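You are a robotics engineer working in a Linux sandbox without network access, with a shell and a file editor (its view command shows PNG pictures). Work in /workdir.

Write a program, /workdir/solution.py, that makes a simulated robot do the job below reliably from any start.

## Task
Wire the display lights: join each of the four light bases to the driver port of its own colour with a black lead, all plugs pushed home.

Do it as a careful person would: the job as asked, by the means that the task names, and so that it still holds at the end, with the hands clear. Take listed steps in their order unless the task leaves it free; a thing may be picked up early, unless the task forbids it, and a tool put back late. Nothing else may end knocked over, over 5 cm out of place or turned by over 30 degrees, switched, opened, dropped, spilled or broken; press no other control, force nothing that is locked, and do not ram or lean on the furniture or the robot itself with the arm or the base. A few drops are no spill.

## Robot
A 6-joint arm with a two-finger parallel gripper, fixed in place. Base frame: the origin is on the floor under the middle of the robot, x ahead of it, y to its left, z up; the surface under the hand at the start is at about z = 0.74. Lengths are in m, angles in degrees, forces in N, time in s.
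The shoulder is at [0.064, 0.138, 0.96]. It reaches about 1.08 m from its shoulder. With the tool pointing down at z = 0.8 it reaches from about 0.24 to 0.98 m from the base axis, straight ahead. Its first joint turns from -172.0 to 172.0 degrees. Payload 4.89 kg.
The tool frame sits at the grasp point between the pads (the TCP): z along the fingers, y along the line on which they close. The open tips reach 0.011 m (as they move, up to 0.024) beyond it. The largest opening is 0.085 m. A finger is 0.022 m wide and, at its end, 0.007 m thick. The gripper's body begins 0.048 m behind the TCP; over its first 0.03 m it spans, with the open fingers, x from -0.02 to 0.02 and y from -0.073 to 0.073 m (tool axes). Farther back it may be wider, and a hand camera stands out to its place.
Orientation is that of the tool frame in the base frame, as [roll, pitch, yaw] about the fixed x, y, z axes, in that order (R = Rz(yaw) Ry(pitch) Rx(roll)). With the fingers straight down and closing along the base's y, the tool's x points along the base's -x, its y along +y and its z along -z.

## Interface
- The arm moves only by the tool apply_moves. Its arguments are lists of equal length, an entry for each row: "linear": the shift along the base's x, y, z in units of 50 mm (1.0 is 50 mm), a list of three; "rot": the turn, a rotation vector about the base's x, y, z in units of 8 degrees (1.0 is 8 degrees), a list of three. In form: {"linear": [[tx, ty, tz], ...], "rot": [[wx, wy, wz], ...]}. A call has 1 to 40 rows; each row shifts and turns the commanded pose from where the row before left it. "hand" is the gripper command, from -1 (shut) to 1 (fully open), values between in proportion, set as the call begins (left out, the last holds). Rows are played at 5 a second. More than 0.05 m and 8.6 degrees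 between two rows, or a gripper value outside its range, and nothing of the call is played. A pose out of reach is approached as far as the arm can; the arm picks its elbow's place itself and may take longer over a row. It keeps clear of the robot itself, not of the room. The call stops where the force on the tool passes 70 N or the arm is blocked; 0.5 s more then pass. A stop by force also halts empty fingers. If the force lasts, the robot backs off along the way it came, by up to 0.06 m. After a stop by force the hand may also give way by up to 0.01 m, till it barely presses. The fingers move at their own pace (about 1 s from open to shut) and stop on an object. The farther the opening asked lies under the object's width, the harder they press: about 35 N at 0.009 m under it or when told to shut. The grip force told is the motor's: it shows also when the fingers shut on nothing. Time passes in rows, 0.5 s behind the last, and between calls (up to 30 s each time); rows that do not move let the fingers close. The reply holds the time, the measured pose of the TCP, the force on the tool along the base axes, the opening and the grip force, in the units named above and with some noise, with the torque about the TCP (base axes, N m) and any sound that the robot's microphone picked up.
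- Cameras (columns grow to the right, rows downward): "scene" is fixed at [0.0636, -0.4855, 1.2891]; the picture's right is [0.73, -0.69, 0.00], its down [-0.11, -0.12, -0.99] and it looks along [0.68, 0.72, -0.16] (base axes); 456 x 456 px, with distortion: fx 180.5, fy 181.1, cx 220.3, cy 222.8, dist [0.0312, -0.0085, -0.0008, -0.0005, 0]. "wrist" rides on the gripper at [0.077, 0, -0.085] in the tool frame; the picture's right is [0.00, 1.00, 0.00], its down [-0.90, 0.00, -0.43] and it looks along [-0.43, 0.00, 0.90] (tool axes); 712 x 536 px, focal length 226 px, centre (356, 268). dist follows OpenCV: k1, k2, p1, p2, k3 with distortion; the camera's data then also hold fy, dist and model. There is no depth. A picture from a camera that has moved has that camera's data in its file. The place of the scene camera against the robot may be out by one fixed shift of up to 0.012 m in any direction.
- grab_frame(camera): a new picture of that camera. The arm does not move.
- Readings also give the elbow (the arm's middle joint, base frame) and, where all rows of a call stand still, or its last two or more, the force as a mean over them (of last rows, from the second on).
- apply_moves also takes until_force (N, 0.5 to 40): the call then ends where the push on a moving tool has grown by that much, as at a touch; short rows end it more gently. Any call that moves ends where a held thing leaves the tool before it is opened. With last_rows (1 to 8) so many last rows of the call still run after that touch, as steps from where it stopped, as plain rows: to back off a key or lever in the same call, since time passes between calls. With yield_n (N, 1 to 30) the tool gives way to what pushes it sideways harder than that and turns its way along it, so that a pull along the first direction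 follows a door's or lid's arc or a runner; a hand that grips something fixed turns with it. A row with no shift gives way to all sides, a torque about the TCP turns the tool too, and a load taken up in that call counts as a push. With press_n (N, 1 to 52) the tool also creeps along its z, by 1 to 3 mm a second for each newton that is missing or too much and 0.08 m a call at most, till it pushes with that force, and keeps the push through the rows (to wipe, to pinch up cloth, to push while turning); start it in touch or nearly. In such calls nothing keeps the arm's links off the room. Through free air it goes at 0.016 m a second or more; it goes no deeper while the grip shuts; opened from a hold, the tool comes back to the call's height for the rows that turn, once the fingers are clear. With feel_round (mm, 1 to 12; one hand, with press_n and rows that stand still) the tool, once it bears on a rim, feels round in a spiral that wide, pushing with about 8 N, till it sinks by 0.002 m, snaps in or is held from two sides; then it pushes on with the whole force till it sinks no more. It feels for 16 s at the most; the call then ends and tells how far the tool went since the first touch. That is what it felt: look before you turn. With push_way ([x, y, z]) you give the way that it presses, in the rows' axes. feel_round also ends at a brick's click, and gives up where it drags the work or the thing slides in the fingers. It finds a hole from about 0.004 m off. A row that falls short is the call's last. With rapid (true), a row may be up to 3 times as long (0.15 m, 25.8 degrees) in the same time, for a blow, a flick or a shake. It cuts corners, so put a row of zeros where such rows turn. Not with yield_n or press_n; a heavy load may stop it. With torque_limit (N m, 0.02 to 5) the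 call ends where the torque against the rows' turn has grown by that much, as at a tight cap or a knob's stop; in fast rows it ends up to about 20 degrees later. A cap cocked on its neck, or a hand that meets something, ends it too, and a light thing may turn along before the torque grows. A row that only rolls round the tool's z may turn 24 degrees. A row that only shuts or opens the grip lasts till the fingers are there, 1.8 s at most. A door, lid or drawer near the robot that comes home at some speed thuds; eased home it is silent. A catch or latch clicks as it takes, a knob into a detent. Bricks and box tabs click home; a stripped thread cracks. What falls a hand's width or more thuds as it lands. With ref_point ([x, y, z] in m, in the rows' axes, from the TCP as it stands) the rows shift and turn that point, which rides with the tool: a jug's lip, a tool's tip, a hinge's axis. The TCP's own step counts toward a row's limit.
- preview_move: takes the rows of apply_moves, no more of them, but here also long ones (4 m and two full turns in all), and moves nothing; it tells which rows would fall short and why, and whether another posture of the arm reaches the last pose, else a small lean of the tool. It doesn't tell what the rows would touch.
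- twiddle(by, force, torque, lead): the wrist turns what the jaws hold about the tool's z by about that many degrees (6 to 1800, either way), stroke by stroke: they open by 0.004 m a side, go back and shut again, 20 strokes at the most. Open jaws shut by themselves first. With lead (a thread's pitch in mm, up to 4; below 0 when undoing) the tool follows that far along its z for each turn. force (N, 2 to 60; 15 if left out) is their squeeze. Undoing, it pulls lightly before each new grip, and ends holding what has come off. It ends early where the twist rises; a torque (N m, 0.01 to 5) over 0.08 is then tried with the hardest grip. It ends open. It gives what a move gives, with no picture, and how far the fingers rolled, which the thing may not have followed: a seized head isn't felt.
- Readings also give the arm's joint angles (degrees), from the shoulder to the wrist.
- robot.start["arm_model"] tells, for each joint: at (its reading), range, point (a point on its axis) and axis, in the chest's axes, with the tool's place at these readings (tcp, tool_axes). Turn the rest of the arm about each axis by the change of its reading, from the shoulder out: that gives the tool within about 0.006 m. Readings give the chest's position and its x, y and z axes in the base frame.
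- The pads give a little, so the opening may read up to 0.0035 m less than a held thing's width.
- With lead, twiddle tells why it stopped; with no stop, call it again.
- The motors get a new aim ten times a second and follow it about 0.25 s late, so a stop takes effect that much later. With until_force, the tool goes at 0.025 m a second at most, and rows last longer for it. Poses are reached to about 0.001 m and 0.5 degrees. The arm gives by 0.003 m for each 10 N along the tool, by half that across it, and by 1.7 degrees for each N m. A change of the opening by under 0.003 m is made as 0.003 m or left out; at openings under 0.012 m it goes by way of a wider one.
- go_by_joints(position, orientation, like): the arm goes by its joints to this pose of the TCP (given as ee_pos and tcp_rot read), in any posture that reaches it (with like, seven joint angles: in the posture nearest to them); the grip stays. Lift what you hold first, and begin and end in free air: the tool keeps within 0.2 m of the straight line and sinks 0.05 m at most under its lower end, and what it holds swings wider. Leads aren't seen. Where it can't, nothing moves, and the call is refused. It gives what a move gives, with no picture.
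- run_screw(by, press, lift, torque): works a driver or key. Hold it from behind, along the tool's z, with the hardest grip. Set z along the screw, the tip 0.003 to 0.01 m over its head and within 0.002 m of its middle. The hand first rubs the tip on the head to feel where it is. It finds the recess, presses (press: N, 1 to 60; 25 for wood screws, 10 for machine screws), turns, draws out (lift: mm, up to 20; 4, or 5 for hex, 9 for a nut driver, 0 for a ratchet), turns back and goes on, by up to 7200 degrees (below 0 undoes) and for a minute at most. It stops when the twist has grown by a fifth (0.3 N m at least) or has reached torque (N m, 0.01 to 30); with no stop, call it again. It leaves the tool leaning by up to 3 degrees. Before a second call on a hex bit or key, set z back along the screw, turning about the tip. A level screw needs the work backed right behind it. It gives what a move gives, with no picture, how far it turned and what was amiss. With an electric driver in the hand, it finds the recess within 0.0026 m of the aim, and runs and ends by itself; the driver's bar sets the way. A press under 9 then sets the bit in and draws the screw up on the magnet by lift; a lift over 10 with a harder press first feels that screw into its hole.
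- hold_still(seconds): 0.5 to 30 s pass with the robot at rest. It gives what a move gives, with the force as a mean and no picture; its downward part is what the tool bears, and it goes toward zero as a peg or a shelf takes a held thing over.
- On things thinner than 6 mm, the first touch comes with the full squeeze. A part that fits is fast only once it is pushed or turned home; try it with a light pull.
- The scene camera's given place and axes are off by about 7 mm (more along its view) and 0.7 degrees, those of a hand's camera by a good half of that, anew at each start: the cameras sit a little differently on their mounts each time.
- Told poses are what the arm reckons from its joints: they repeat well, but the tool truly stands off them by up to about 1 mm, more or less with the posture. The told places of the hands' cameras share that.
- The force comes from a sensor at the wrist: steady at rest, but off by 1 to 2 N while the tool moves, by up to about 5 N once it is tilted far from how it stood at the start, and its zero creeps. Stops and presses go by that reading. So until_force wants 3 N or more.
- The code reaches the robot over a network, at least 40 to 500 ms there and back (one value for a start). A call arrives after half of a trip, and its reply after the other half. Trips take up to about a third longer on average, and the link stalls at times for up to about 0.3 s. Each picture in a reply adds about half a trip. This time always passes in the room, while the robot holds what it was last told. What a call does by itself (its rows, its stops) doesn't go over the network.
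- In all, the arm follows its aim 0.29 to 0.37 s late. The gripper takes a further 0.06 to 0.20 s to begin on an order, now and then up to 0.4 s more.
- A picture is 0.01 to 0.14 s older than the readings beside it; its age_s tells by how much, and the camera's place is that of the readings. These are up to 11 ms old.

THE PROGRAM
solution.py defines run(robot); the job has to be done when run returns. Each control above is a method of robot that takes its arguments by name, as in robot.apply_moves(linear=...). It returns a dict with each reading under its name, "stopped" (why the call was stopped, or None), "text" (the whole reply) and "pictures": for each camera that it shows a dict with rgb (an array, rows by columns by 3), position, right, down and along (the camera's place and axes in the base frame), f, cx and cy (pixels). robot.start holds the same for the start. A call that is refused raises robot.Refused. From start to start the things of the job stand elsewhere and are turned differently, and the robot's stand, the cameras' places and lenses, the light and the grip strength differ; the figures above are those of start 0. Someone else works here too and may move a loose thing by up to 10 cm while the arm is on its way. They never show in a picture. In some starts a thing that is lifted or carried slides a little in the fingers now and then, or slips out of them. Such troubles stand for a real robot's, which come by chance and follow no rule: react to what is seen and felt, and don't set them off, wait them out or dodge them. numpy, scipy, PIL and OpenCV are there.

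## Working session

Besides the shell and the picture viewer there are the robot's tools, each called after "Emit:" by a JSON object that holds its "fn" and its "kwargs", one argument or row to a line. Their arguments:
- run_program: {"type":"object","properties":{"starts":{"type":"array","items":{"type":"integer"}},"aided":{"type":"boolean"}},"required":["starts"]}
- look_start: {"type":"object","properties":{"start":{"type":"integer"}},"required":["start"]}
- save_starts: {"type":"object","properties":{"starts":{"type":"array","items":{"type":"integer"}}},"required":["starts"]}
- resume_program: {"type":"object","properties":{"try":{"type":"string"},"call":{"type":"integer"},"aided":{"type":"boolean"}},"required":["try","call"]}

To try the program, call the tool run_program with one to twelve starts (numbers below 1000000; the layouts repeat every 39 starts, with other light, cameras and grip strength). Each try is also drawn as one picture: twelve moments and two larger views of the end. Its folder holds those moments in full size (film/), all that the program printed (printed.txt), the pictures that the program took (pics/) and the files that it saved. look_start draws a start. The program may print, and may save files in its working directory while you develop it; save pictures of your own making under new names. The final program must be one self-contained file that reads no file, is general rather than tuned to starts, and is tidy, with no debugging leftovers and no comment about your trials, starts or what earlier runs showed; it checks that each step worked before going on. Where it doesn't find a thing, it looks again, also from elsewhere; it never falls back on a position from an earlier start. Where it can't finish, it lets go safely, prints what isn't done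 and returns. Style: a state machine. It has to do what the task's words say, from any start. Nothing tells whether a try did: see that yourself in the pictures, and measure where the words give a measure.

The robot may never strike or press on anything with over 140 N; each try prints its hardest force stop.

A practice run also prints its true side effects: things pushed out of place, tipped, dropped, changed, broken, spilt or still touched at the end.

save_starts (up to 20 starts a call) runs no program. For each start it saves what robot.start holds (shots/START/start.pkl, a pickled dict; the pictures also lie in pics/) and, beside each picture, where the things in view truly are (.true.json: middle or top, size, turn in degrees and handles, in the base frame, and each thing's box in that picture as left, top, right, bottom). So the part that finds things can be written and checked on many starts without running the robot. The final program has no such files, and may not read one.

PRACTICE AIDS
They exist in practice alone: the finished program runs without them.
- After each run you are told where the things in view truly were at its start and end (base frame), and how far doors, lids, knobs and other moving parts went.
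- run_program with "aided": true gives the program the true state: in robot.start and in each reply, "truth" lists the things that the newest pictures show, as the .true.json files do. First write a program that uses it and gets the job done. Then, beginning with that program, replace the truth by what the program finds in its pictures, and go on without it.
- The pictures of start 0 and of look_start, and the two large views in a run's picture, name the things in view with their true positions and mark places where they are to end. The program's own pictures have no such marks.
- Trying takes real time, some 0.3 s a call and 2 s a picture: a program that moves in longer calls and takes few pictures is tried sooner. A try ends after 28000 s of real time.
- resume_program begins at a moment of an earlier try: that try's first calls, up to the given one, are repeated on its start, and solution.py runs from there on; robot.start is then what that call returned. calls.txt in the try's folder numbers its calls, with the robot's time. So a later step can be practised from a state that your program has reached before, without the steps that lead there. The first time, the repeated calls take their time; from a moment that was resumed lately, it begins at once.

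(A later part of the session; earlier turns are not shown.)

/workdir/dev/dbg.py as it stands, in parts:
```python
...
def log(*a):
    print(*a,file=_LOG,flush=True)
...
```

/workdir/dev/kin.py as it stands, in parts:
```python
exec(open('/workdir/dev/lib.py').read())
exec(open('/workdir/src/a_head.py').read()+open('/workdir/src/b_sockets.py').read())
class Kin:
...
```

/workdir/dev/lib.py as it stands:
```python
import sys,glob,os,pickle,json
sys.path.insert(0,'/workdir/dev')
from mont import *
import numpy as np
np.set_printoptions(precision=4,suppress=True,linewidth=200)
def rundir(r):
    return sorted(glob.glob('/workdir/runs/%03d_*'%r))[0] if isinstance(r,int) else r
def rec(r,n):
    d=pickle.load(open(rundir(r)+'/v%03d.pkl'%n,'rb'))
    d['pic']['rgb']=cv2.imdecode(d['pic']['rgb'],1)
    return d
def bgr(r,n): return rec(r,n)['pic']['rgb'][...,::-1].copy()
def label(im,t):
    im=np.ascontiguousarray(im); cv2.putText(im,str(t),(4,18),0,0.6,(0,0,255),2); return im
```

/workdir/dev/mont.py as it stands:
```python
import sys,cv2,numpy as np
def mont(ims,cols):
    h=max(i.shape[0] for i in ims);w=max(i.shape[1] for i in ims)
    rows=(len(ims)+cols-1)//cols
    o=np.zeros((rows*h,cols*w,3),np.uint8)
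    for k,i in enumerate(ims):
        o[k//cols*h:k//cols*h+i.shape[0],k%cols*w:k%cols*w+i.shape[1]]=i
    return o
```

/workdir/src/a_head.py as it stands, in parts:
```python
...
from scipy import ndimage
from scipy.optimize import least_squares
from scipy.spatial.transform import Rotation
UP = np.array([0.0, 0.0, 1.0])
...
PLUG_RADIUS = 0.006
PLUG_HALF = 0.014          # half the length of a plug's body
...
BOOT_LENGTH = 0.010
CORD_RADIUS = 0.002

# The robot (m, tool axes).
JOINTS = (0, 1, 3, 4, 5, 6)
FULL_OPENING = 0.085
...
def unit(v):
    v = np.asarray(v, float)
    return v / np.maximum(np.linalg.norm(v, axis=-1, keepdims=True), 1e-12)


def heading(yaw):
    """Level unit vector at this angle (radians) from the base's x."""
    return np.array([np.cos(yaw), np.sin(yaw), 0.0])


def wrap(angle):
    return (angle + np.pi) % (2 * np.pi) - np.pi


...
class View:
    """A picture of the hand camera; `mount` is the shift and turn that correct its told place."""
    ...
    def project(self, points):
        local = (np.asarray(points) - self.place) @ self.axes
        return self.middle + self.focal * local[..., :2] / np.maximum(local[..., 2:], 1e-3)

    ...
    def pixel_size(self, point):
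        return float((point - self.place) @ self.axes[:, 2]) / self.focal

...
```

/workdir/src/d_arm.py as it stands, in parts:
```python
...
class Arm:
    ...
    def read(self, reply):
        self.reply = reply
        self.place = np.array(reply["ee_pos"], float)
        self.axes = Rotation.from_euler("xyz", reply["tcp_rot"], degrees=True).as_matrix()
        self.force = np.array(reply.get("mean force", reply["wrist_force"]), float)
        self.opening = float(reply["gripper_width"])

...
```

```bash
cd /workdir; cat > src/c_leads.py <<'E'

# ---------------------------------------------------------------------------------------------
# Leads
# ---------------------------------------------------------------------------------------------
def gripper_mask(view):
    """Pixels that the open gripper covers."""
    half = [(0, 138), (62, 138), (66, 20), (100, 20), (150, 72), (185, 88), (240, 92), (400, 225), (400, 400), (0, 400)]
    outline = np.array(half + [(-u, v) for u, v in reversed(half)], float)
    shift = view.project(view.told_place + 0.1 * view.told_axes @ [0, 0.3, 1]) - view.middle - [0, 0.3 * view.focal]
    mask = np.zeros(view.rgb.shape[:2], np.uint8)
    cv2.fillPoly(mask, [np.int32(view.middle + shift + outline * view.focal / 226)], 1)
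    return mask > 0


def darkness(view):
    """How much darker each pixel is than its surroundings: 0 to 250, and 255 where nothing is known."""
    red = cv2.GaussianBlur(view.rgb[..., 0] * 0.6 + view.rgb[..., 1] * 0.4, (0, 0), 0.6)
    small = cv2.resize(red, None, fx=0.5, fy=0.5, interpolation=cv2.INTER_AREA)
    ground = cv2.morphologyEx(cv2.medianBlur(small, 5), cv2.MORPH_CLOSE,
                              cv2.getStructuringElement(cv2.MORPH_ELLIPSE, (23, 23)))
    ground = cv2.resize(cv2.GaussianBlur(ground, (0, 0), 2), red.shape[::-1])
    dark = (250 * np.clip(1 - red / np.maximum(ground, 1), 0, 1)).astype(np.uint8)
    dark[gripper_mask(view)] = 255
    return dark


class Hull:
    """The space over the table in which every view sees something dark: the cords and plugs."""

    LAYER = 0.002
    LAYERS = 32

    def __init__(self, views, low, high, table, cell=0.001):
        self.low, self.table, self.cell = np.array(low[:2], float), table, cell
        size = np.ceil((np.array(high[:2]) - self.low) / cell).astype(int)
        self.dark = np.full((self.LAYERS, size[0], size[1]), 255, np.uint8)
        self.seen = np.zeros(self.dark.shape, np.uint8)
        for view in views:
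            dark = darkness(view)
            lens = np.array([[view.focal, 0, view.middle[0]], [0, view.focal, view.middle[1]], [0, 0, 1]])
            for k in range(self.LAYERS):
                corner = np.append(self.low, table + (k + 1) * self.LAYER) - view.place
                warp = lens @ view.axes.T @ np.column_stack([[0, cell, 0], [cell, 0, 0], corner])
                layer = cv2.warpPerspective(dark, warp, (int(size[1]), int(size[0])), borderValue=255,
                                            flags=cv2.INTER_LINEAR | cv2.WARP_INVERSE_MAP)
                np.minimum(self.dark[k], layer, out=self.dark[k])
                self.seen[k] += layer < 251
        self.dark[self.seen == 0] = 0
        self.dark[4:][self.seen[4:] < 2] = 0

    def layer_at(self, height):
        return int(np.clip(round(height / self.LAYER) - 1, 0, self.LAYERS - 1))

    def cells(self, points):
        return (np.asarray(points)[..., :2] - self.low) / self.cell

    def at(self, points):
        """Darkness (0 to 1) at points in space."""
        points = np.asarray(points)
        cells = self.cells(points)
        layer = np.clip((points[..., 2] - self.table) / self.LAYER - 1, 0, self.LAYERS - 1)
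        return ndimage.map_coordinates(self.dark, [layer, cells[..., 0], cells[..., 1]], order=1,
                                       output=np.float32) / 250

E
cat > dev/env.py <<'E'
exec(open('/workdir/dev/lib.py').read())
exec(''.join(open(f).read() for f in sorted(glob.glob('/workdir/src/[a-c]*.py'))))
import ast,time
def V(r,n):
    d=rec(r,n); v=View(d['pic'],d['mount']); v.truth=d['truth']; return v
def socks(r):
    for l in open(rundir(r)+'/log.txt'):
        if l.startswith('SOCK'): return np.array(ast.literal_eval(l[5:]))
E
python3 -c "
exec(open('dev/env.py').read())
ims=[]
for r,n in (('runs/007_start27',47),('runs/007_start11',7),('runs/007_start7',67)):
    S=socks(r);o=S.mean(0)
    vs=[V(r,n+k) for k in range(3)]
    t=time.time();H=Hull(vs,o-[0.42,0.45,0],o+[0,0.45,0],o[2]-0.04);print(time.time()-t)
    ims+=[cv2.cvtColor(H.dark[2],8),cv2.cvtColor(H.dark.max(0),8)]
o=mont(ims,2); o=cv2.resize(o,None,fx=0.8,fy=0.8,interpolation=cv2.INTER_AREA)
d=[cv2.cvtColor(darkness(v),8) for v in (V('runs/007_start3',70),V('runs/007_start7',52))]
m=mont(d,2)
cv2.imwrite('dev/v.png',np.vstack([o[:,:1424],m[:450]]))
"
```

```text
0.17635774612426758
0.1456913948059082
0.14427614212036133
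```

View /workdir/dev/v.png

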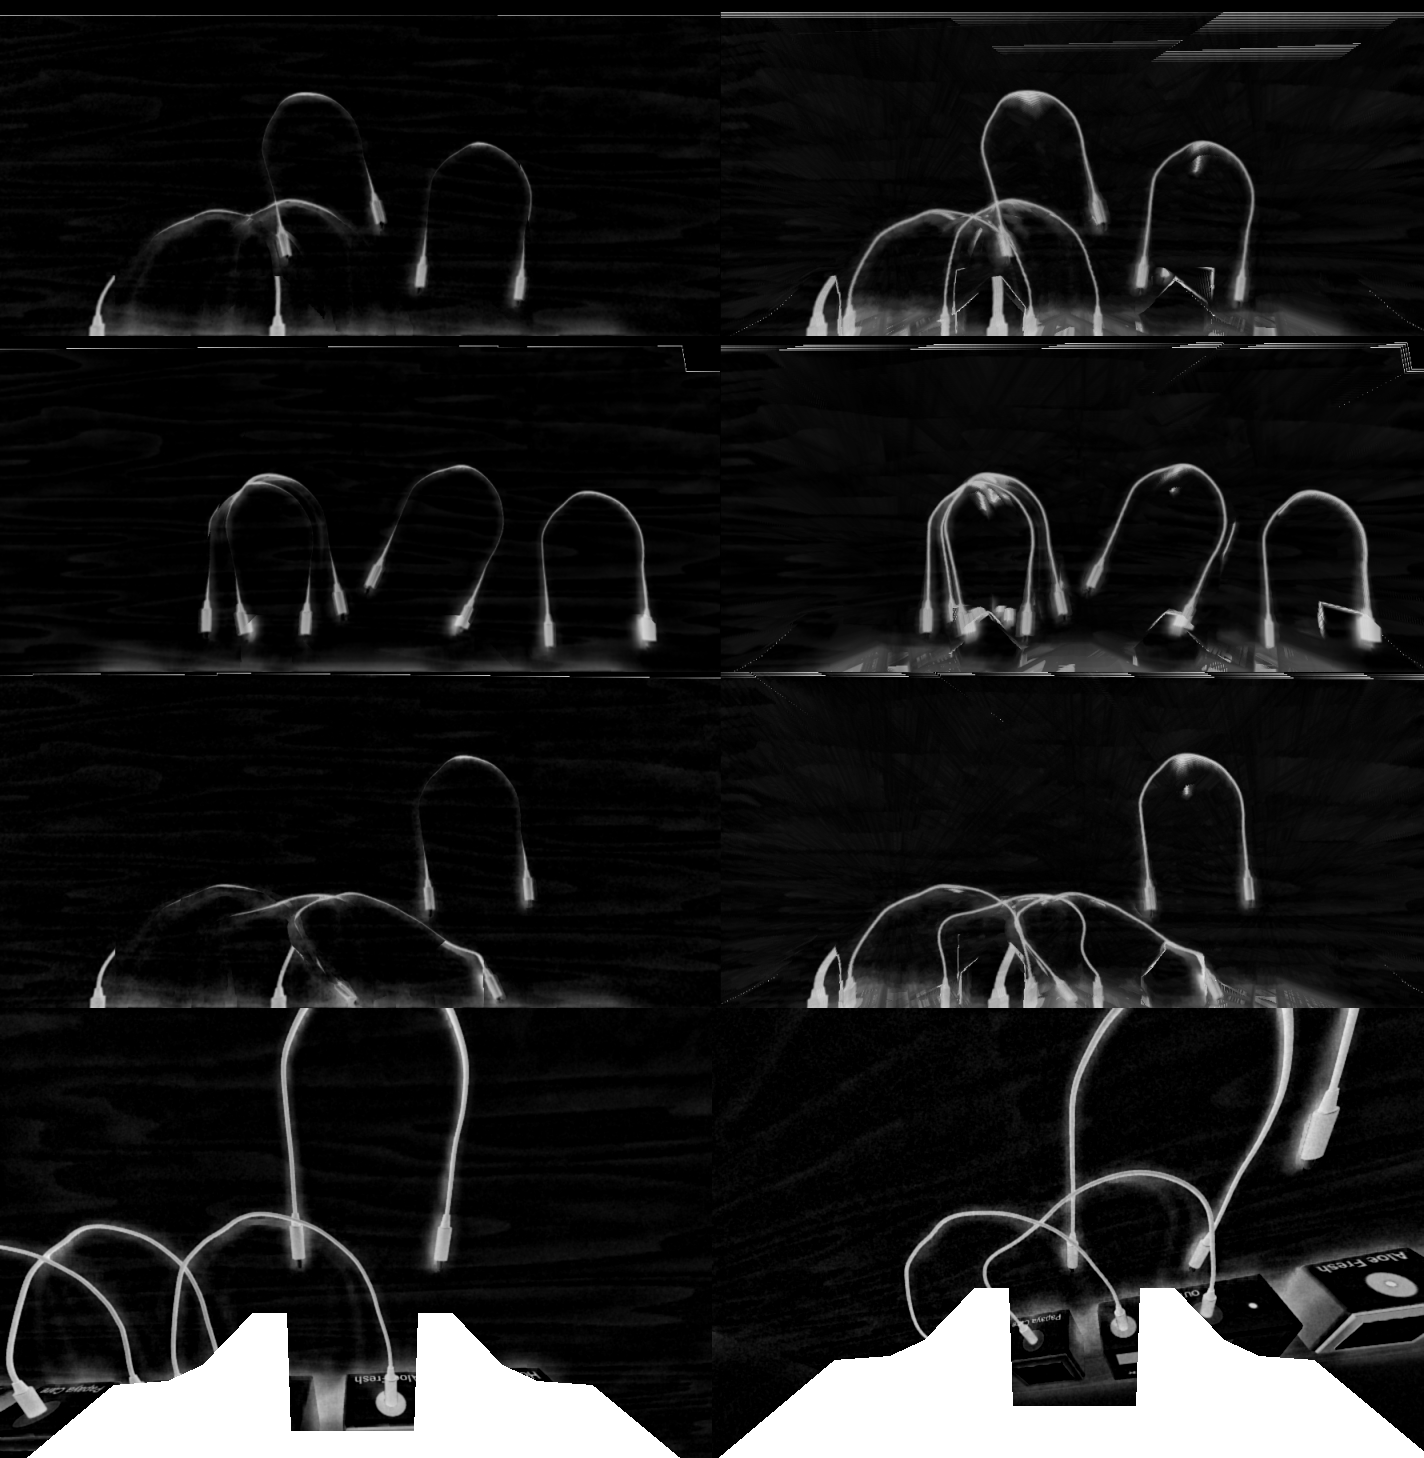

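```bash
cd /workdir; python3 - <<'E'
s=open('src/c_leads.py').read()
a=s.index('def darkness(view)')
s=s[:a]+'''def darkness(view):
    """How much darker each pixel is than its surroundings, from 0 to 1."""
    light = cv2.GaussianBlur(view.rgb[..., 0] * 0.6 + view.rgb[..., 1] * 0.4, (0, 0), 0.6)
    small = cv2.resize(light, None, fx=0.5, fy=0.5, interpolation=cv2.INTER_AREA)
    ground = cv2.morphologyEx(cv2.medianBlur(small, 5), cv2.MORPH_CLOSE,
                              cv2.getStructuringElement(cv2.MORPH_ELLIPSE, (23, 23)))
    ground = cv2.resize(cv2.GaussianBlur(ground, (0, 0), 2), light.shape[::-1])
    return np.clip(1 - light / np.maximum(ground, 1), 0, 1).astype(np.float32)


class Hull:
    """The space over the table in which every view sees something dark: the cords and plugs."""

    CELL = 0.001
    LAYER = 0.002
    LAYERS = 30

    def __init__(self, views, low, high, table):
        self.views, self.low, self.table = views, np.array(low[:2], float), table
        self.images = [darkness(view) for view in views]
        self.masks = [np.float32(~gripper_mask(view)) for view in views]
        rows, columns = (int(n) for n in np.ceil((np.array(high[:2]) - self.low) / self.CELL))
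        self.dark = np.full((self.LAYERS, rows, columns), 255, np.uint8)
        self.seen = np.zeros(self.dark.shape, np.uint8)
        for view, image, mask in zip(views, self.images, self.masks):
            both = np.uint8(255 * np.dstack([image, mask]))
            lens = np.array([[view.focal, 0, view.middle[0]], [0, view.focal, view.middle[1]], [0, 0, 1]])
            for k in range(self.LAYERS):
                corner = np.append(self.low, table + (k + 1) * self.LAYER) - view.place
                warp = lens @ view.axes.T @ np.column_stack([[0, self.CELL, 0], [self.CELL, 0, 0], corner])
                layer = cv2.warpPerspective(both, warp, (columns, rows), flags=cv2.INTER_LINEAR | cv2.WARP_INVERSE_MAP)
                known = layer[..., 1] == 255
                np.minimum(self.dark[k], layer[..., 0], out=self.dark[k], where=known)
                self.seen[k] += known
        self.dark[self.seen == 0] = 0
        self.dark[4:][self.seen[4:] < 2] = 0

    def at(self, points):
        """Darkness (0 to 1) at points in space."""
        cells = (points[..., :2] - self.low) / self.CELL
        layer = np.clip((points[..., 2] - self.table) / self.LAYER - 1, 0, self.LAYERS - 1)
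        return ndimage.map_coordinates(self.dark, [layer, cells[..., 0], cells[..., 1]], order=1,
                                       output=np.float32) / 255

    def points(self, threshold):
        """The places of all cells darker than this."""
        layer, row, column = np.nonzero(self.dark > 255 * threshold)
        return np.column_stack([self.low[0] + row * self.CELL, self.low[1] + column * self.CELL,
                                self.table + (layer + 1) * self.LAYER])


class Plug:
    """A plug: the middle of its body and the way its pin points."""

    def __init__(self, place, yaw, pitch=0.0, score=0.0):
        self.place, self.yaw, self.pitch, self.score = np.array(place, float), float(wrap(yaw)), float(pitch), score
        self.axis = heading(self.yaw) * np.cos(pitch) + UP * np.sin(pitch)
        self.tail = self.place - (PLUG_HALF + BOOT_LENGTH) * self.axis


def outline_contrast(hull, plug, blur):
    """Contrast across the outline that this plug would have in the views: sides, front, shoulders."""
    lengths = np.linspace(-0.8, 0.8, 5)[:, None] * PLUG_HALF
    widths = np.linspace(-0.7, 0.7, 4)[:, None] * PLUG_RADIUS
    found = []
    for view, image, mask in zip(hull.views, hull.images, hull.masks):
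        sight = unit(plug.place - view.place)
        side = unit(np.cross(plug.axis, sight))
        ahead = np.cross(sight, side)
        bulge = np.sqrt(PLUG_RADIUS ** 2 - widths ** 2) * abs(plug.axis @ sight)
        line = plug.place + lengths * plug.axis
        rear = plug.place - PLUG_HALF * plug.axis - 0.5 * PLUG_RADIUS * abs(plug.axis @ sight) * ahead
        edge = np.vstack([line + PLUG_RADIUS * side, line - PLUG_RADIUS * side,
                          plug.place + PLUG_HALF * plug.axis + widths * side + bulge * ahead,
                          rear + 0.85 * PLUG_RADIUS * side, rear - 0.85 * PLUG_RADIUS * side])
        outward = np.array([side] * 5 + [-side] * 5 + [ahead] * 4 + [-ahead] * 2)
        step = outward * max(blur, 1.2 * view.pixel_size(plug.place))
        pixels = view.project(np.array([edge - step, edge + step]))[..., ::-1].transpose(2, 0, 1)
        if ndimage.map_coordinates(mask, pixels, order=0).min() > 0:
            inside, outside = ndimage.map_coordinates(image, pixels, order=1)
            found.append((inside - outside, view.pixel_size(plug.place) ** -1))
    if not found:
        return np.zeros(16)
    return np.average([contrast for contrast, _ in found], axis=0, weights=[weight for _, weight in found])


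def fit_plug(hull, plug):
    """Move a plug onto its outline in all views, down to how high and how level it lies."""
    units = np.array([0.001, 0.001, 0.001, 0.07, 0.07])
    best = np.array([*plug.place, plug.yaw, plug.pitch]) / units

    def misfit(x, blur):
        x = x * units
        lifted = x[2] - hull.table - PLUG_RADIUS
        return 2 * abs(lifted) + 0.02 * abs(x[4]) - outline_contrast(hull, Plug(x[:3], x[3], x[4]), blur).mean()

    for blur, reach in ((0.0025, 1.5), (0.001, 0.6)):
        simplex = best + reach * np.vstack([np.zeros(5), np.eye(5)])
        best = minimize(misfit, best, args=(blur,), method="Nelder-Mead",
                        options=dict(initial_simplex=simplex, xatol=0.1, fatol=0.001, maxfev=120)).x
    x = best * units
    plug = Plug(x[:3], x[3], x[4])
    contrast = outline_contrast(hull, plug, 0.002)
    boot = hull.at(plug.place - (PLUG_HALF + np.array([[0.003], [0.006], [0.009]])) * plug.axis).mean()
    plug.score = float(min(contrast[:10].mean(), contrast[10:14].mean() + 0.05, boot - 0.1))
    return plug


def find_plugs(hull, allowed):
    """Loose plugs in the hull, the clearest first; `allowed` says which places may hold one."""
    body = np.array([(a, b) for a in (-10, -5, 0, 5, 10) for b in (-3.5, 0, 3.5)]) / 1000
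    beside = np.array([(a, b) for a in (-10, 0, 10) for b in (-10, 10)]) / 1000
    front = np.array([(a, b) for a in (18, 21) for b in (-3.5, 0, 3.5)]) / 1000
    boot = np.array([(-17, 0), (-20, 0), (-23, 0)]) / 1000
    guesses = []
    for layer in (2, 5, 9, 13):
        thick = cv2.erode(hull.dark[layer], cv2.getStructuringElement(cv2.MORPH_ELLIPSE, (7, 7)))
        cells = np.argwhere(thick[::2, ::2] > 255 * 0.38) * 2
        places = np.column_stack([hull.low + cells * hull.CELL, np.full(len(cells), hull.table + (layer + 1) * hull.LAYER)])
        places = places[allowed(places)]
        for yaw in np.radians(np.arange(0, 360, 10)) if len(places) else ():
            frame = np.array([heading(yaw), heading(yaw + np.pi / 2)])
            inner, outer, ahead, behind = (hull.at(places[:, None] + part @ frame) for part in (body, beside, front, boot))
            score = (np.sort(inner, axis=1)[:, :6].mean(1) - 0.5 * outer.mean(1) - 0.5 * ahead.mean(1)
                     - 0.5 * np.maximum(inner.mean(1) - behind.mean(1), 0) - 0.004 * layer)
            guesses += [(score[k], places[k], yaw) for k in np.nonzero(score > 0.12)[0]]
    plugs, tried = [], []
    for _, place, yaw in sorted(guesses, key=lambda guess: -guess[0]):
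        if len(tried) < 24 and not any(overlap(Plug(place, yaw), other) for other in plugs) and not any(
                np.linalg.norm(place - at) < 0.012 and abs(wrap(yaw - way)) < 0.8 for at, way in tried):
            tried.append((place, yaw))
            plug = fit_plug(hull, Plug(place, yaw))
            if plug.score > PLUG_SCORE and not any(overlap(plug, other) for other in plugs):
                plugs.append(plug)
    return sorted(plugs, key=lambda plug: -plug.score)


def overlap(a, b):
    """Whether two plugs would take up the same room, seen from above."""
    lengths = np.linspace(-PLUG_HALF, PLUG_HALF, 7)[:, None]
    gaps = (a.place + lengths * a.axis)[:, None, :2] - (b.place + lengths * b.axis)[None, :, :2]
    return np.linalg.norm(gaps, axis=2).min() < 0.007


def trace_cord(hull, start, ends):
    """Follow the cord out of plug `start`: for each plug in `ends`, the cost and line of the best way there."""
    stride = 0.004
    turns, climbs = (grid.ravel() for grid in np.meshgrid(np.radians([0, -4, 4, -10, 10, -20, 20]), [0, -0.0015, 0.0015]))
    effort = 3.0 * turns ** 2 + 25 * np.abs(climbs)
    places = start.tail + np.array([[0.0], [-0.001], [0.001]]) * heading(start.yaw + np.pi / 2)
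    yaws, costs = np.full(3, start.yaw + np.pi), np.zeros(3)
    history, arrivals = [(places, None)], [(np.inf, 0, 0)] * len(ends)
    for count in range(1, int(1.15 * CORD_LENGTH / stride)):
        parents = np.repeat(np.arange(len(yaws)), len(turns))
        yaws = (yaws[:, None] + turns).ravel()
        rise = np.tile(climbs, len(costs))
        run = np.sqrt(stride ** 2 - rise ** 2)
        places = places[parents] + np.column_stack([run * np.cos(yaws), run * np.sin(yaws), rise])
        places[:, 2] = np.maximum(places[:, 2], hull.table + CORD_RADIUS)
        costs = (costs[:, None] + effort).ravel() + 2 * np.clip(1 - hull.at(places) / 0.5, 0, 1) ** 2
        keep = thin_out(places, yaws, costs)
        places, yaws, costs = places[keep], yaws[keep], costs[keep]
        history.append((places, parents[keep]))
        for k, end in enumerate(ends):
            total = (costs + ((places - end.tail) ** 2).sum(1) / 0.004 ** 2 + 3 * wrap(yaws - end.yaw) ** 2
                     + ((count * stride - CORD_LENGTH) / 0.008) ** 2)
            arrivals[k] = min(arrivals[k], (float(total.min()), count, int(total.argmin())))
    ways = []
    for cost, count, index in arrivals:
        line = []
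        for places, parents in history[count::-1]:
            line.append(places[index])
            index = 0 if parents is None else parents[index]
        ways.append((cost, np.array(line[::-1])))
    return ways


def thin_out(places, yaws, costs):
    """Indices of the cheapest few of many partial ways, spread over different places and headings."""
    order = np.argsort(costs)
    order = order[costs[order] < costs[order[0]] + 14]
    for size, most in (([0.001, 0.001, 0.002, 0.1], 1), ([0.008, 0.008, 0.016, 0.8], 10)):
        cells = np.floor(np.column_stack([places[order], wrap(yaws[order])]) / size).astype(np.int64)
        keys = cells @ np.array([1, 1 << 14, 1 << 28, 1 << 42])
        ranked = np.argsort(keys, kind="stable")
        rank = np.arange(len(keys)) - np.searchsorted(keys[ranked], keys[ranked])
        order = order[np.sort(ranked[rank < most])]
    return order[:500]

'''
open('src/c_leads.py','w').write(s)
s=open('src/a_head.py').read()
s=s.replace("import least_squares","import least_squares, minimize").replace("CORD_RADIUS = 0.002\n","CORD_RADIUS = 0.002\nCORD_LENGTH = 0.30\nPLUG_SCORE = 0.12          # least contrast along the outline of a plug\n")
open('src/a_head.py','w').write(s)
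E
cat > dev/t2.py <<'E'
exec(open('dev/env.py').read())
def truthplugs(vs):
    t=max((v.truth for v in vs),key=len)
    return [x for x in t if x['name']=='lead plug']
for r in ('runs/007_start27','runs/007_start11','runs/007_start7','runs/007_start3'):
  S=socks(r);o=S.mean(0)
  for n in (7,47):
    vs=[V(r,n+k) for k in range(3)]
    t=time.time();H=Hull(vs,o-[0.42,0.45,0],o+[0,0.45,0],o[2]-0.04)
    P=find_plugs(H,lambda p:p[:,0]<o[0]-0.012);t1=time.time()-t
    T=truthplugs(vs); print(r,n,len(T),'t',round(t1,1))
    ids=[]
    for p in P:
        k=int(np.argmin([np.linalg.norm(p.place-x['centre']) for x in T]));x=T[k];ids.append(k)
        print('  ',k,np.round(1000*(p.place-x['centre']),1),round(np.degrees(wrap(p.yaw-np.radians(x['yaw']+90)))),round(np.degrees(p.pitch)),round(p.score,2),end='')
    print();t=time.time()
    for i,p in enumerate(P[:8]):
        W=trace_cord(H,p,P); c=np.array([w[0] for w in W]);c[i]=1e9;j=np.argsort(c)
        if len(j)>1: print('   %d->%d %.1f L%.3f (%.1f)'%(ids[i],ids[j[0]],c[j[0]],0.004*(len(W[j[0]][1])-1),c[j[1]]),end='')
    print(' t',round(time.time()-t,1))
E
python3 dev/t2.py
```

```text
runs/007_start27 7 8 t 1.1
   0 [-0.2 -0.2 -1. ] 0 0 0.45   1 [-0.1 -0.2 -0.8] 0 1 0.44   4 [-0.1 -0.3 -0.4] 0 0 0.43   5 [ 0.2 -0.1 -0.6] 1 0 0.43   3 [-0.8 -1.1 -0.3] -1 0 0.43   6 [-0.8 -0.6 -0. ] -1 -2 0.39   2 [-1.1 -0.1 -0.6] 0 0 0.36   7 [-0.9  5.6  4.3] 2 2 0.32   3 [-165.6   -7.9   -0.2] -94 -12 0.2
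   0->1 82.1 L0.340 (175.9)   1->0 85.6 L0.340 (752.6)   4->2 34.3 L0.336 (76.0)   5->2 37.5 L0.336 (85.5)   3->2 32.9 L0.332 (64.2)   6->7 91.7 L0.340 (1454.0)   2->4 73.8 L0.340 (78.6)   7->6 85.8 L0.340 (644.1) t 1.1
runs/007_start27 47 8 t 0.9
   0 [-0.4 -0.1 -1. ] 0 1 0.46   1 [-0.2 -0.2 -0.7] 0 0 0.45   3 [-0.4 -0.7 -0.4] -2 -3 0.38   2 [-1.3  0.  -0.5] -1 0 0.38
   0->1 80.8 L0.340 (161.4)   1->0 83.3 L0.340 (694.4)   3->2 81.9 L0.340 (1045.9)   2->3 85.8 L0.340 (1816.5) t 0.4
runs/007_start11 7 8 t 1.3
   0 [0.6 1.2 0.7] -1 0 0.49   7 [ 0.4  0.7 -0.2] 0 1 0.47   6 [0.3 0.9 0.3] 0 1 0.46   4 [-0.2  0.9  0.5] 0 1 0.45   1 [-0.1  1.1  0.6] 0 0 0.43   3 [0.  0.9 0.5] 1 0 0.41   4 [-153.3  -94.9    2.3] -105 -20 0.2   2 [ 3.9 -1.3  0.7] -11 3 0.17   5 [-0.8  2.3  0.7] -178 0 0.13
   0->1 83.5 L0.340 (521.8)   7->4 60.1 L0.340 (80.0)   6->7 80.4 L0.340 (136.6)   4->7 62.2 L0.340 (220.0)   1->0 87.9 L0.340 (1229.0)   3->2 106.5 L0.340 (412.2)   4->6 55.3 L0.296 (92.3)   2->3 114.3 L0.340 (605.6) t 1.1
runs/007_start11 47 8 t 1.0
   1 [-0.1  1.2  0.5] 0 1 0.45   3 [-0.5  1.1  0.8] 1 1 0.38   2 [-0.3  1.7  0.6] 9 -7 0.37   0 [-8.1  0.4 -0.2] -159 6 0.17
   1->0 344.3 L0.340 (1169.3)   3->2 86.3 L0.340 (395.1)   2->3 88.3 L0.340 (1091.7)   0->1 796.1 L0.340 (1164.0) t 0.4
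runs/007_start7 7 8 t 0.7
   3 [ 0.5 -0.8  0.4] 0 2 0.51   5 [ 0.6 -0.5  0.4] 0 1 0.49   2 [ 0.6 -0.1  0.2] 0 0 0.48   4 [ 0.6 -0.3  0.2] 0 1 0.45   1 [ 0.8  0.1 -0.1] -1 0 0.42   0 [ 1.  -0.5  0. ] 0 0 0.37
   3->1 26.9 L0.280 (62.9)   5->4 82.6 L0.340 (226.1)   2->4 47.8 L0.336 (89.4)   4->2 39.6 L0.336 (40.2)   1->0 78.1 L0.340 (598.3)   0->1 81.4 L0.340 (1031.0) t 0.8
runs/007_start7 47 8 t 1.0
   2 [ 0.9 -0.   0.1] 0 0 0.46   1 [ 1.   0.  -0.1] -1 -1 0.44   0 [ 1.2 -0.5 -0.4] -1 -2 0.4   6 [ -5.1 -36.5 -34.7] 154 5 0.21   3 [-6.4  2.9  0.9] 174 -3 0.19
   2->3 365.8 L0.340 (373.7)   1->3 55.0 L0.336 (83.5)   0->1 78.9 L0.340 (1000.1)   6->3 954.4 L0.140 (3005.0)   3->2 55.2 L0.284 (125.4) t 0.7
runs/007_start3 7 8 t 0.9
   5 [ 0.2 -0.3 -0.9] -1 -1 0.53   6 [ 0.6 -1.1 -1.4] -1 0 0.51   4 [ 0.4 -1.1 -1.3] 1 0 0.5   7 [ 0.8 -1.4 -1.4] -1 1 0.45   3 [ 0.2 -0.8 -1.3] -1 1 0.44   0 [ 0.6 -1.6 -1.1] 0 1 0.43   2 [ 0.2 -1.4 -1.3] 0 0 0.43   1 [-0.  -1.3 -1.1] 0 -1 0.41
   5->2 27.1 L0.312 (92.8)   6->7 85.7 L0.340 (962.9)   4->3 25.0 L0.324 (82.7)   7->6 89.4 L0.340 (231.4)   3->4 18.4 L0.328 (58.6)   0->1 85.6 L0.340 (261.3)   2->3 114.5 L0.340 (285.1)   1->0 86.9 L0.340 (1099.6) t 0.8
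runs/007_start3 47 8 t 0.8
   2 [ 0.3 -1.3 -1.3] 0 -1 0.43   3 [-0.1 -1.4 -1.3] 0 0 0.43   0 [ 0.7 -1.8 -0.9] 0 0 0.42   1 [-0.1 -1.3 -1.1] 0 -1 0.39   7 [ -4.5 -37.8 -34.1] 147 7 0.16
   2->3 80.7 L0.340 (1130.1)   3->2 87.1 L0.340 (273.8)   0->1 78.3 L0.340 (252.6)   1->0 90.4 L0.340 (1093.9)   7->3 1457.9 L0.340 (4762.3) t 0.7
```

```bash
cd /workdir; ls; ls src dev runs; wc -l src/*.py dev/*.py; cat src/a_head.py src/b_sockets.py
```

```text
dev
pics
runs
shots
solution.py
src
start0
dev:
ba0.py
base.py
cal.py
cam.py
dbg.py
env.py
kin.py
lib.py
m0.png
m10.png
m20.png
mont.py
sh.sh
t1.py
t2.py
tr.py
v.png

runs:
002_start1
004_start0
005_start0
006_start0
007_start11
007_start27
007_start3
007_start7

src:
a_head.py
b_sockets.py
c_leads.py
d_arm.py
   99 src/a_head.py
  114 src/b_sockets.py
  203 src/c_leads.py
   86 src/d_arm.py
   32 dev/ba0.py
   23 dev/base.py
   22 dev/cal.py
   21 dev/cam.py
   25 dev/dbg.py
    8 dev/env.py
   33 dev/kin.py
   14 dev/lib.py
    8 dev/mont.py
   17 dev/t1.py
   20 dev/t2.py
   12 dev/tr.py
  737 total
"""Wire four light bases to the driver ports of their own colours with four black leads."""
import itertools

import cv2
import numpy as np
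from scipy import ndimage
from scipy.optimize import least_squares, minimize
from scipy.spatial.transform import Rotation

UP = np.array([0.0, 0.0, 1.0])
NOMINAL_TABLE = 0.74

# Sizes of the parts (m).
DISC_RADIUS = 0.014
SOCKET_HEIGHT = 0.040
PLUG_RADIUS = 0.006
PLUG_HALF = 0.014          # half the length of a plug's body
PIN_LENGTH = 0.010
BOOT_LENGTH = 0.010
CORD_RADIUS = 0.002
CORD_LENGTH = 0.30
PLUG_SCORE = 0.12          # least contrast along the outline of a plug

# The robot (m, tool axes).
JOINTS = (0, 1, 3, 4, 5, 6)
FULL_OPENING = 0.085
PAD_HEEL = np.array([0.011, 0.0, 0.0232])      # the lowest corner of leaning, nearly shut fingers
CAMERA_PLACE = np.array([0.077, 0.0, -0.085])
CAMERA_AXIS = np.array([-0.428, 0.0, 0.904])
SAFE_HEIGHT = 0.115        # of the TCP over the table: clear of the boxes and the cords


def unit(v):
    v = np.asarray(v, float)
    return v / np.maximum(np.linalg.norm(v, axis=-1, keepdims=True), 1e-12)


def heading(yaw):
    """Level unit vector at this angle (radians) from the base's x."""
    return np.array([np.cos(yaw), np.sin(yaw), 0.0])


def wrap(angle):
    return (angle + np.pi) % (2 * np.pi) - np.pi


def yaw_of(axes):
    """The heading across which the fingers close."""
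    return float(np.arctan2(-axes[0, 1], axes[1, 1]))


def tool_axes(yaw, lean=0.0):
    """Fingers down and closing across the heading, their tips leaning ahead by `lean` (radians)."""
    return Rotation.from_euler("ZY", [yaw, -lean]).as_matrix() @ np.diag([-1.0, 1.0, -1.0])


# ---------------------------------------------------------------------------------------------
# Camera
# ---------------------------------------------------------------------------------------------
class View:
    """A picture of the hand camera; `mount` is the shift and turn that correct its told place."""

    def __init__(self, picture, mount):
        self.rgb = np.asarray(picture["rgb"], np.float32)
        self.focal = float(picture["f"])
        self.middle = np.array([picture["cx"], picture["cy"]], float) - 0.5
        told = np.column_stack([picture["right"], picture["down"], picture["along"]])
        self.told_axes = Rotation.from_matrix(told).as_matrix()
        self.told_place = np.asarray(picture["position"], float)
        self.set_mount(mount)

    def set_mount(self, mount):
        self.place = self.told_place + self.told_axes @ mount[:3]
        self.axes = self.told_axes @ Rotation.from_rotvec(mount[3:]).as_matrix()

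    def project(self, points):
        local = (np.asarray(points) - self.place) @ self.axes
        return self.middle + self.focal * local[..., :2] / np.maximum(local[..., 2:], 1e-3)

    def rays(self, pixels):
        flat = (np.asarray(pixels, float) - self.middle) / self.focal
        return np.concatenate([flat, np.ones_like(flat[..., :1])], -1) @ self.axes.T

    def on_plane(self, pixels, point, normal):
        rays = self.rays(pixels)
        return self.place + rays * (((point - self.place) @ normal) / (rays @ normal))[..., None]

    def at_height(self, pixels, z):
        return self.on_plane(pixels, z * UP, UP)

    def pixel_size(self, point):
        return float((point - self.place) @ self.axes[:, 2]) / self.focal

    def sample(self, points, image=None):
        """The picture's values at a 2-D array of points in space."""
        pixels = self.project(points).astype(np.float32)
        return cv2.remap(self.rgb if image is None else image, pixels[..., 0], pixels[..., 1],
                         cv2.INTER_LINEAR, borderMode=cv2.BORDER_CONSTANT, borderValue=0)


# ---------------------------------------------------------------------------------------------
# Sockets
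# ---------------------------------------------------------------------------------------------
def fit_circle(points):
    """Middle, radius and inliers of the circle through most of these 2-D points."""
    keep = np.ones(len(points), bool)
    for _ in range(6):
        terms = np.column_stack([2 * points[keep], np.ones(keep.sum())])
        solution = np.linalg.lstsq(terms, (points[keep] ** 2).sum(1), rcond=None)[0]
        middle = solution[:2]
        radius = np.sqrt(max(solution[2] + middle @ middle, 1e-12))
        error = np.abs(np.linalg.norm(points - middle, axis=1) - radius)
        keep = error <= max(2.5 * np.median(error[keep]), 0.01 * radius)
    return middle, radius, error


def measure_disc(view, guess, inward):
    """Fit the rim of a socket's coloured disc on the upright face through `guess`.

    Returns the disc's middle on that face, its radius and its colour, or None."""
    across = np.cross(UP, inward)
    angles = np.linspace(0, 2 * np.pi, 48, endpoint=False)
    spokes = np.column_stack([np.cos(angles), np.sin(angles)])
    radii = np.linspace(0.55, 1.4, 52) * DISC_RADIUS
    middle = np.array(guess, float)
    for _ in range(4):
        flat = spokes[:, None] * radii[:, None]
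        colours = view.sample(middle + flat[..., :1] * across + flat[..., 1:] * UP)
        colour = np.median(colours[:, :8].reshape(-1, 3), axis=0)
        face = np.median(colours[:, -8:].reshape(-1, 3), axis=0)
        contrast = face - colour
        if np.linalg.norm(contrast) < 0.2 * np.linalg.norm(face) + 8:
            return None
        level = (colours - colour) @ contrast / (contrast @ contrast)
        stray = np.linalg.norm(colours - colour - level[..., None] * contrast, axis=2)
        rim = []
        for spoke, row, off in zip(spokes, level, stray):
            k = int(np.argmax(row > 0.5))
            if k > 0 and row[k:].max() > 0.75 and off[max(k - 6, 0):k + 6].max() < 0.25 * np.linalg.norm(face):
                rim.append(spoke * np.interp(0.5, row[k - 1:k + 1], radii[k - 1:k + 1]))
        if len(rim) < 16:
            return None
        shift, radius, error = fit_circle(np.array(rim))
        if np.linalg.norm(shift) > DISC_RADIUS:
            return None
        middle = middle + shift[0] * across + shift[1] * UP
    tolerance = max(0.0004, 0.45 * view.pixel_size(middle))
    if (error < tolerance).sum() < 36 or abs(radius / DISC_RADIUS - 1) > 0.2:
        return None
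    hole = view.sample(middle[None, None])[0, 0]
    return dict(place=middle, radius=radius, colour=colour / face, hole=hole.max() / colour.max())


def find_discs(view, inward, height):
    """All socket discs in a picture, placed by the height at which they are expected."""
    smooth = cv2.GaussianBlur(view.rgb, (0, 0), 0.8)
    chroma = np.ptp(smooth, axis=2) / (smooth.max(2) + 20)
    discs = []
    for threshold in (0.45, 0.35, 0.25, 0.55, 0.18):
        count, _, stats, middles = cv2.connectedComponentsWithStats((chroma > threshold).astype(np.uint8))
        for k in range(1, count):
            if view.rays(middles[k])[2] > -0.05:
                continue
            guess = view.at_height(middles[k], height)
            expected = 2 * DISC_RADIUS / view.pixel_size(guess)
            if not 0.6 < stats[k, cv2.CC_STAT_WIDTH] / expected < 2.2 or stats[k, cv2.CC_STAT_AREA] < 20:
                continue
            if any(np.linalg.norm(guess - d["place"]) < 1.5 * DISC_RADIUS for d in discs):
                continue
            disc = measure_disc(view, guess, inward)
            if disc and disc["hole"] < 0.9:
                disc["place"] = view.at_height(view.project(disc["place"]), height)
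                discs.append(disc)
    return discs


def pairings(items):
    """Every way to split the items into pairs."""
    if not items:
        yield []
        return
    for k in range(1, len(items)):
        for rest in pairings(items[1:k] + items[k + 1:]):
            yield [(items[0], items[k])] + rest


def colour_gap(a, b):
    return float(np.linalg.norm(unit(a) - unit(b)))


def row_direction(places):
    """Level direction into the faces of a row of sockets."""
    flat = places[:, :2] - places[:, :2].mean(0)
    normal = np.linalg.svd(flat)[2][1]
    return np.append(normal * np.sign(normal @ places[:, :2].mean(0)), 0.0)


def adjust_bundle(views, sightings, places, mount):
    """Solve for the camera's mount and the sockets' places from (view, socket, pixel) sightings."""
    spread = np.array([0.005] * 3 + [0.01] * 3)
    start = np.array(places)

    def misfit(x):
        for view in views:
            view.set_mount(x[:6])
        points = x[6:].reshape(-1, 3)
        errors = [view.project(points[k]) - pixel for view, k, pixel in sightings]
        return np.concatenate([np.ravel(errors) / 0.3, x[:6] / spread, (points - start).ravel() / 0.02])

    fit = least_squares(misfit, np.concatenate([mount, start.ravel()]), loss="soft_l1", x_scale=0.001)
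    errors = misfit(fit.x)[:2 * len(sightings)] * 0.3
    return fit.x[:6], fit.x[6:].reshape(-1, 3), float(np.sqrt(np.mean(errors ** 2)))
```

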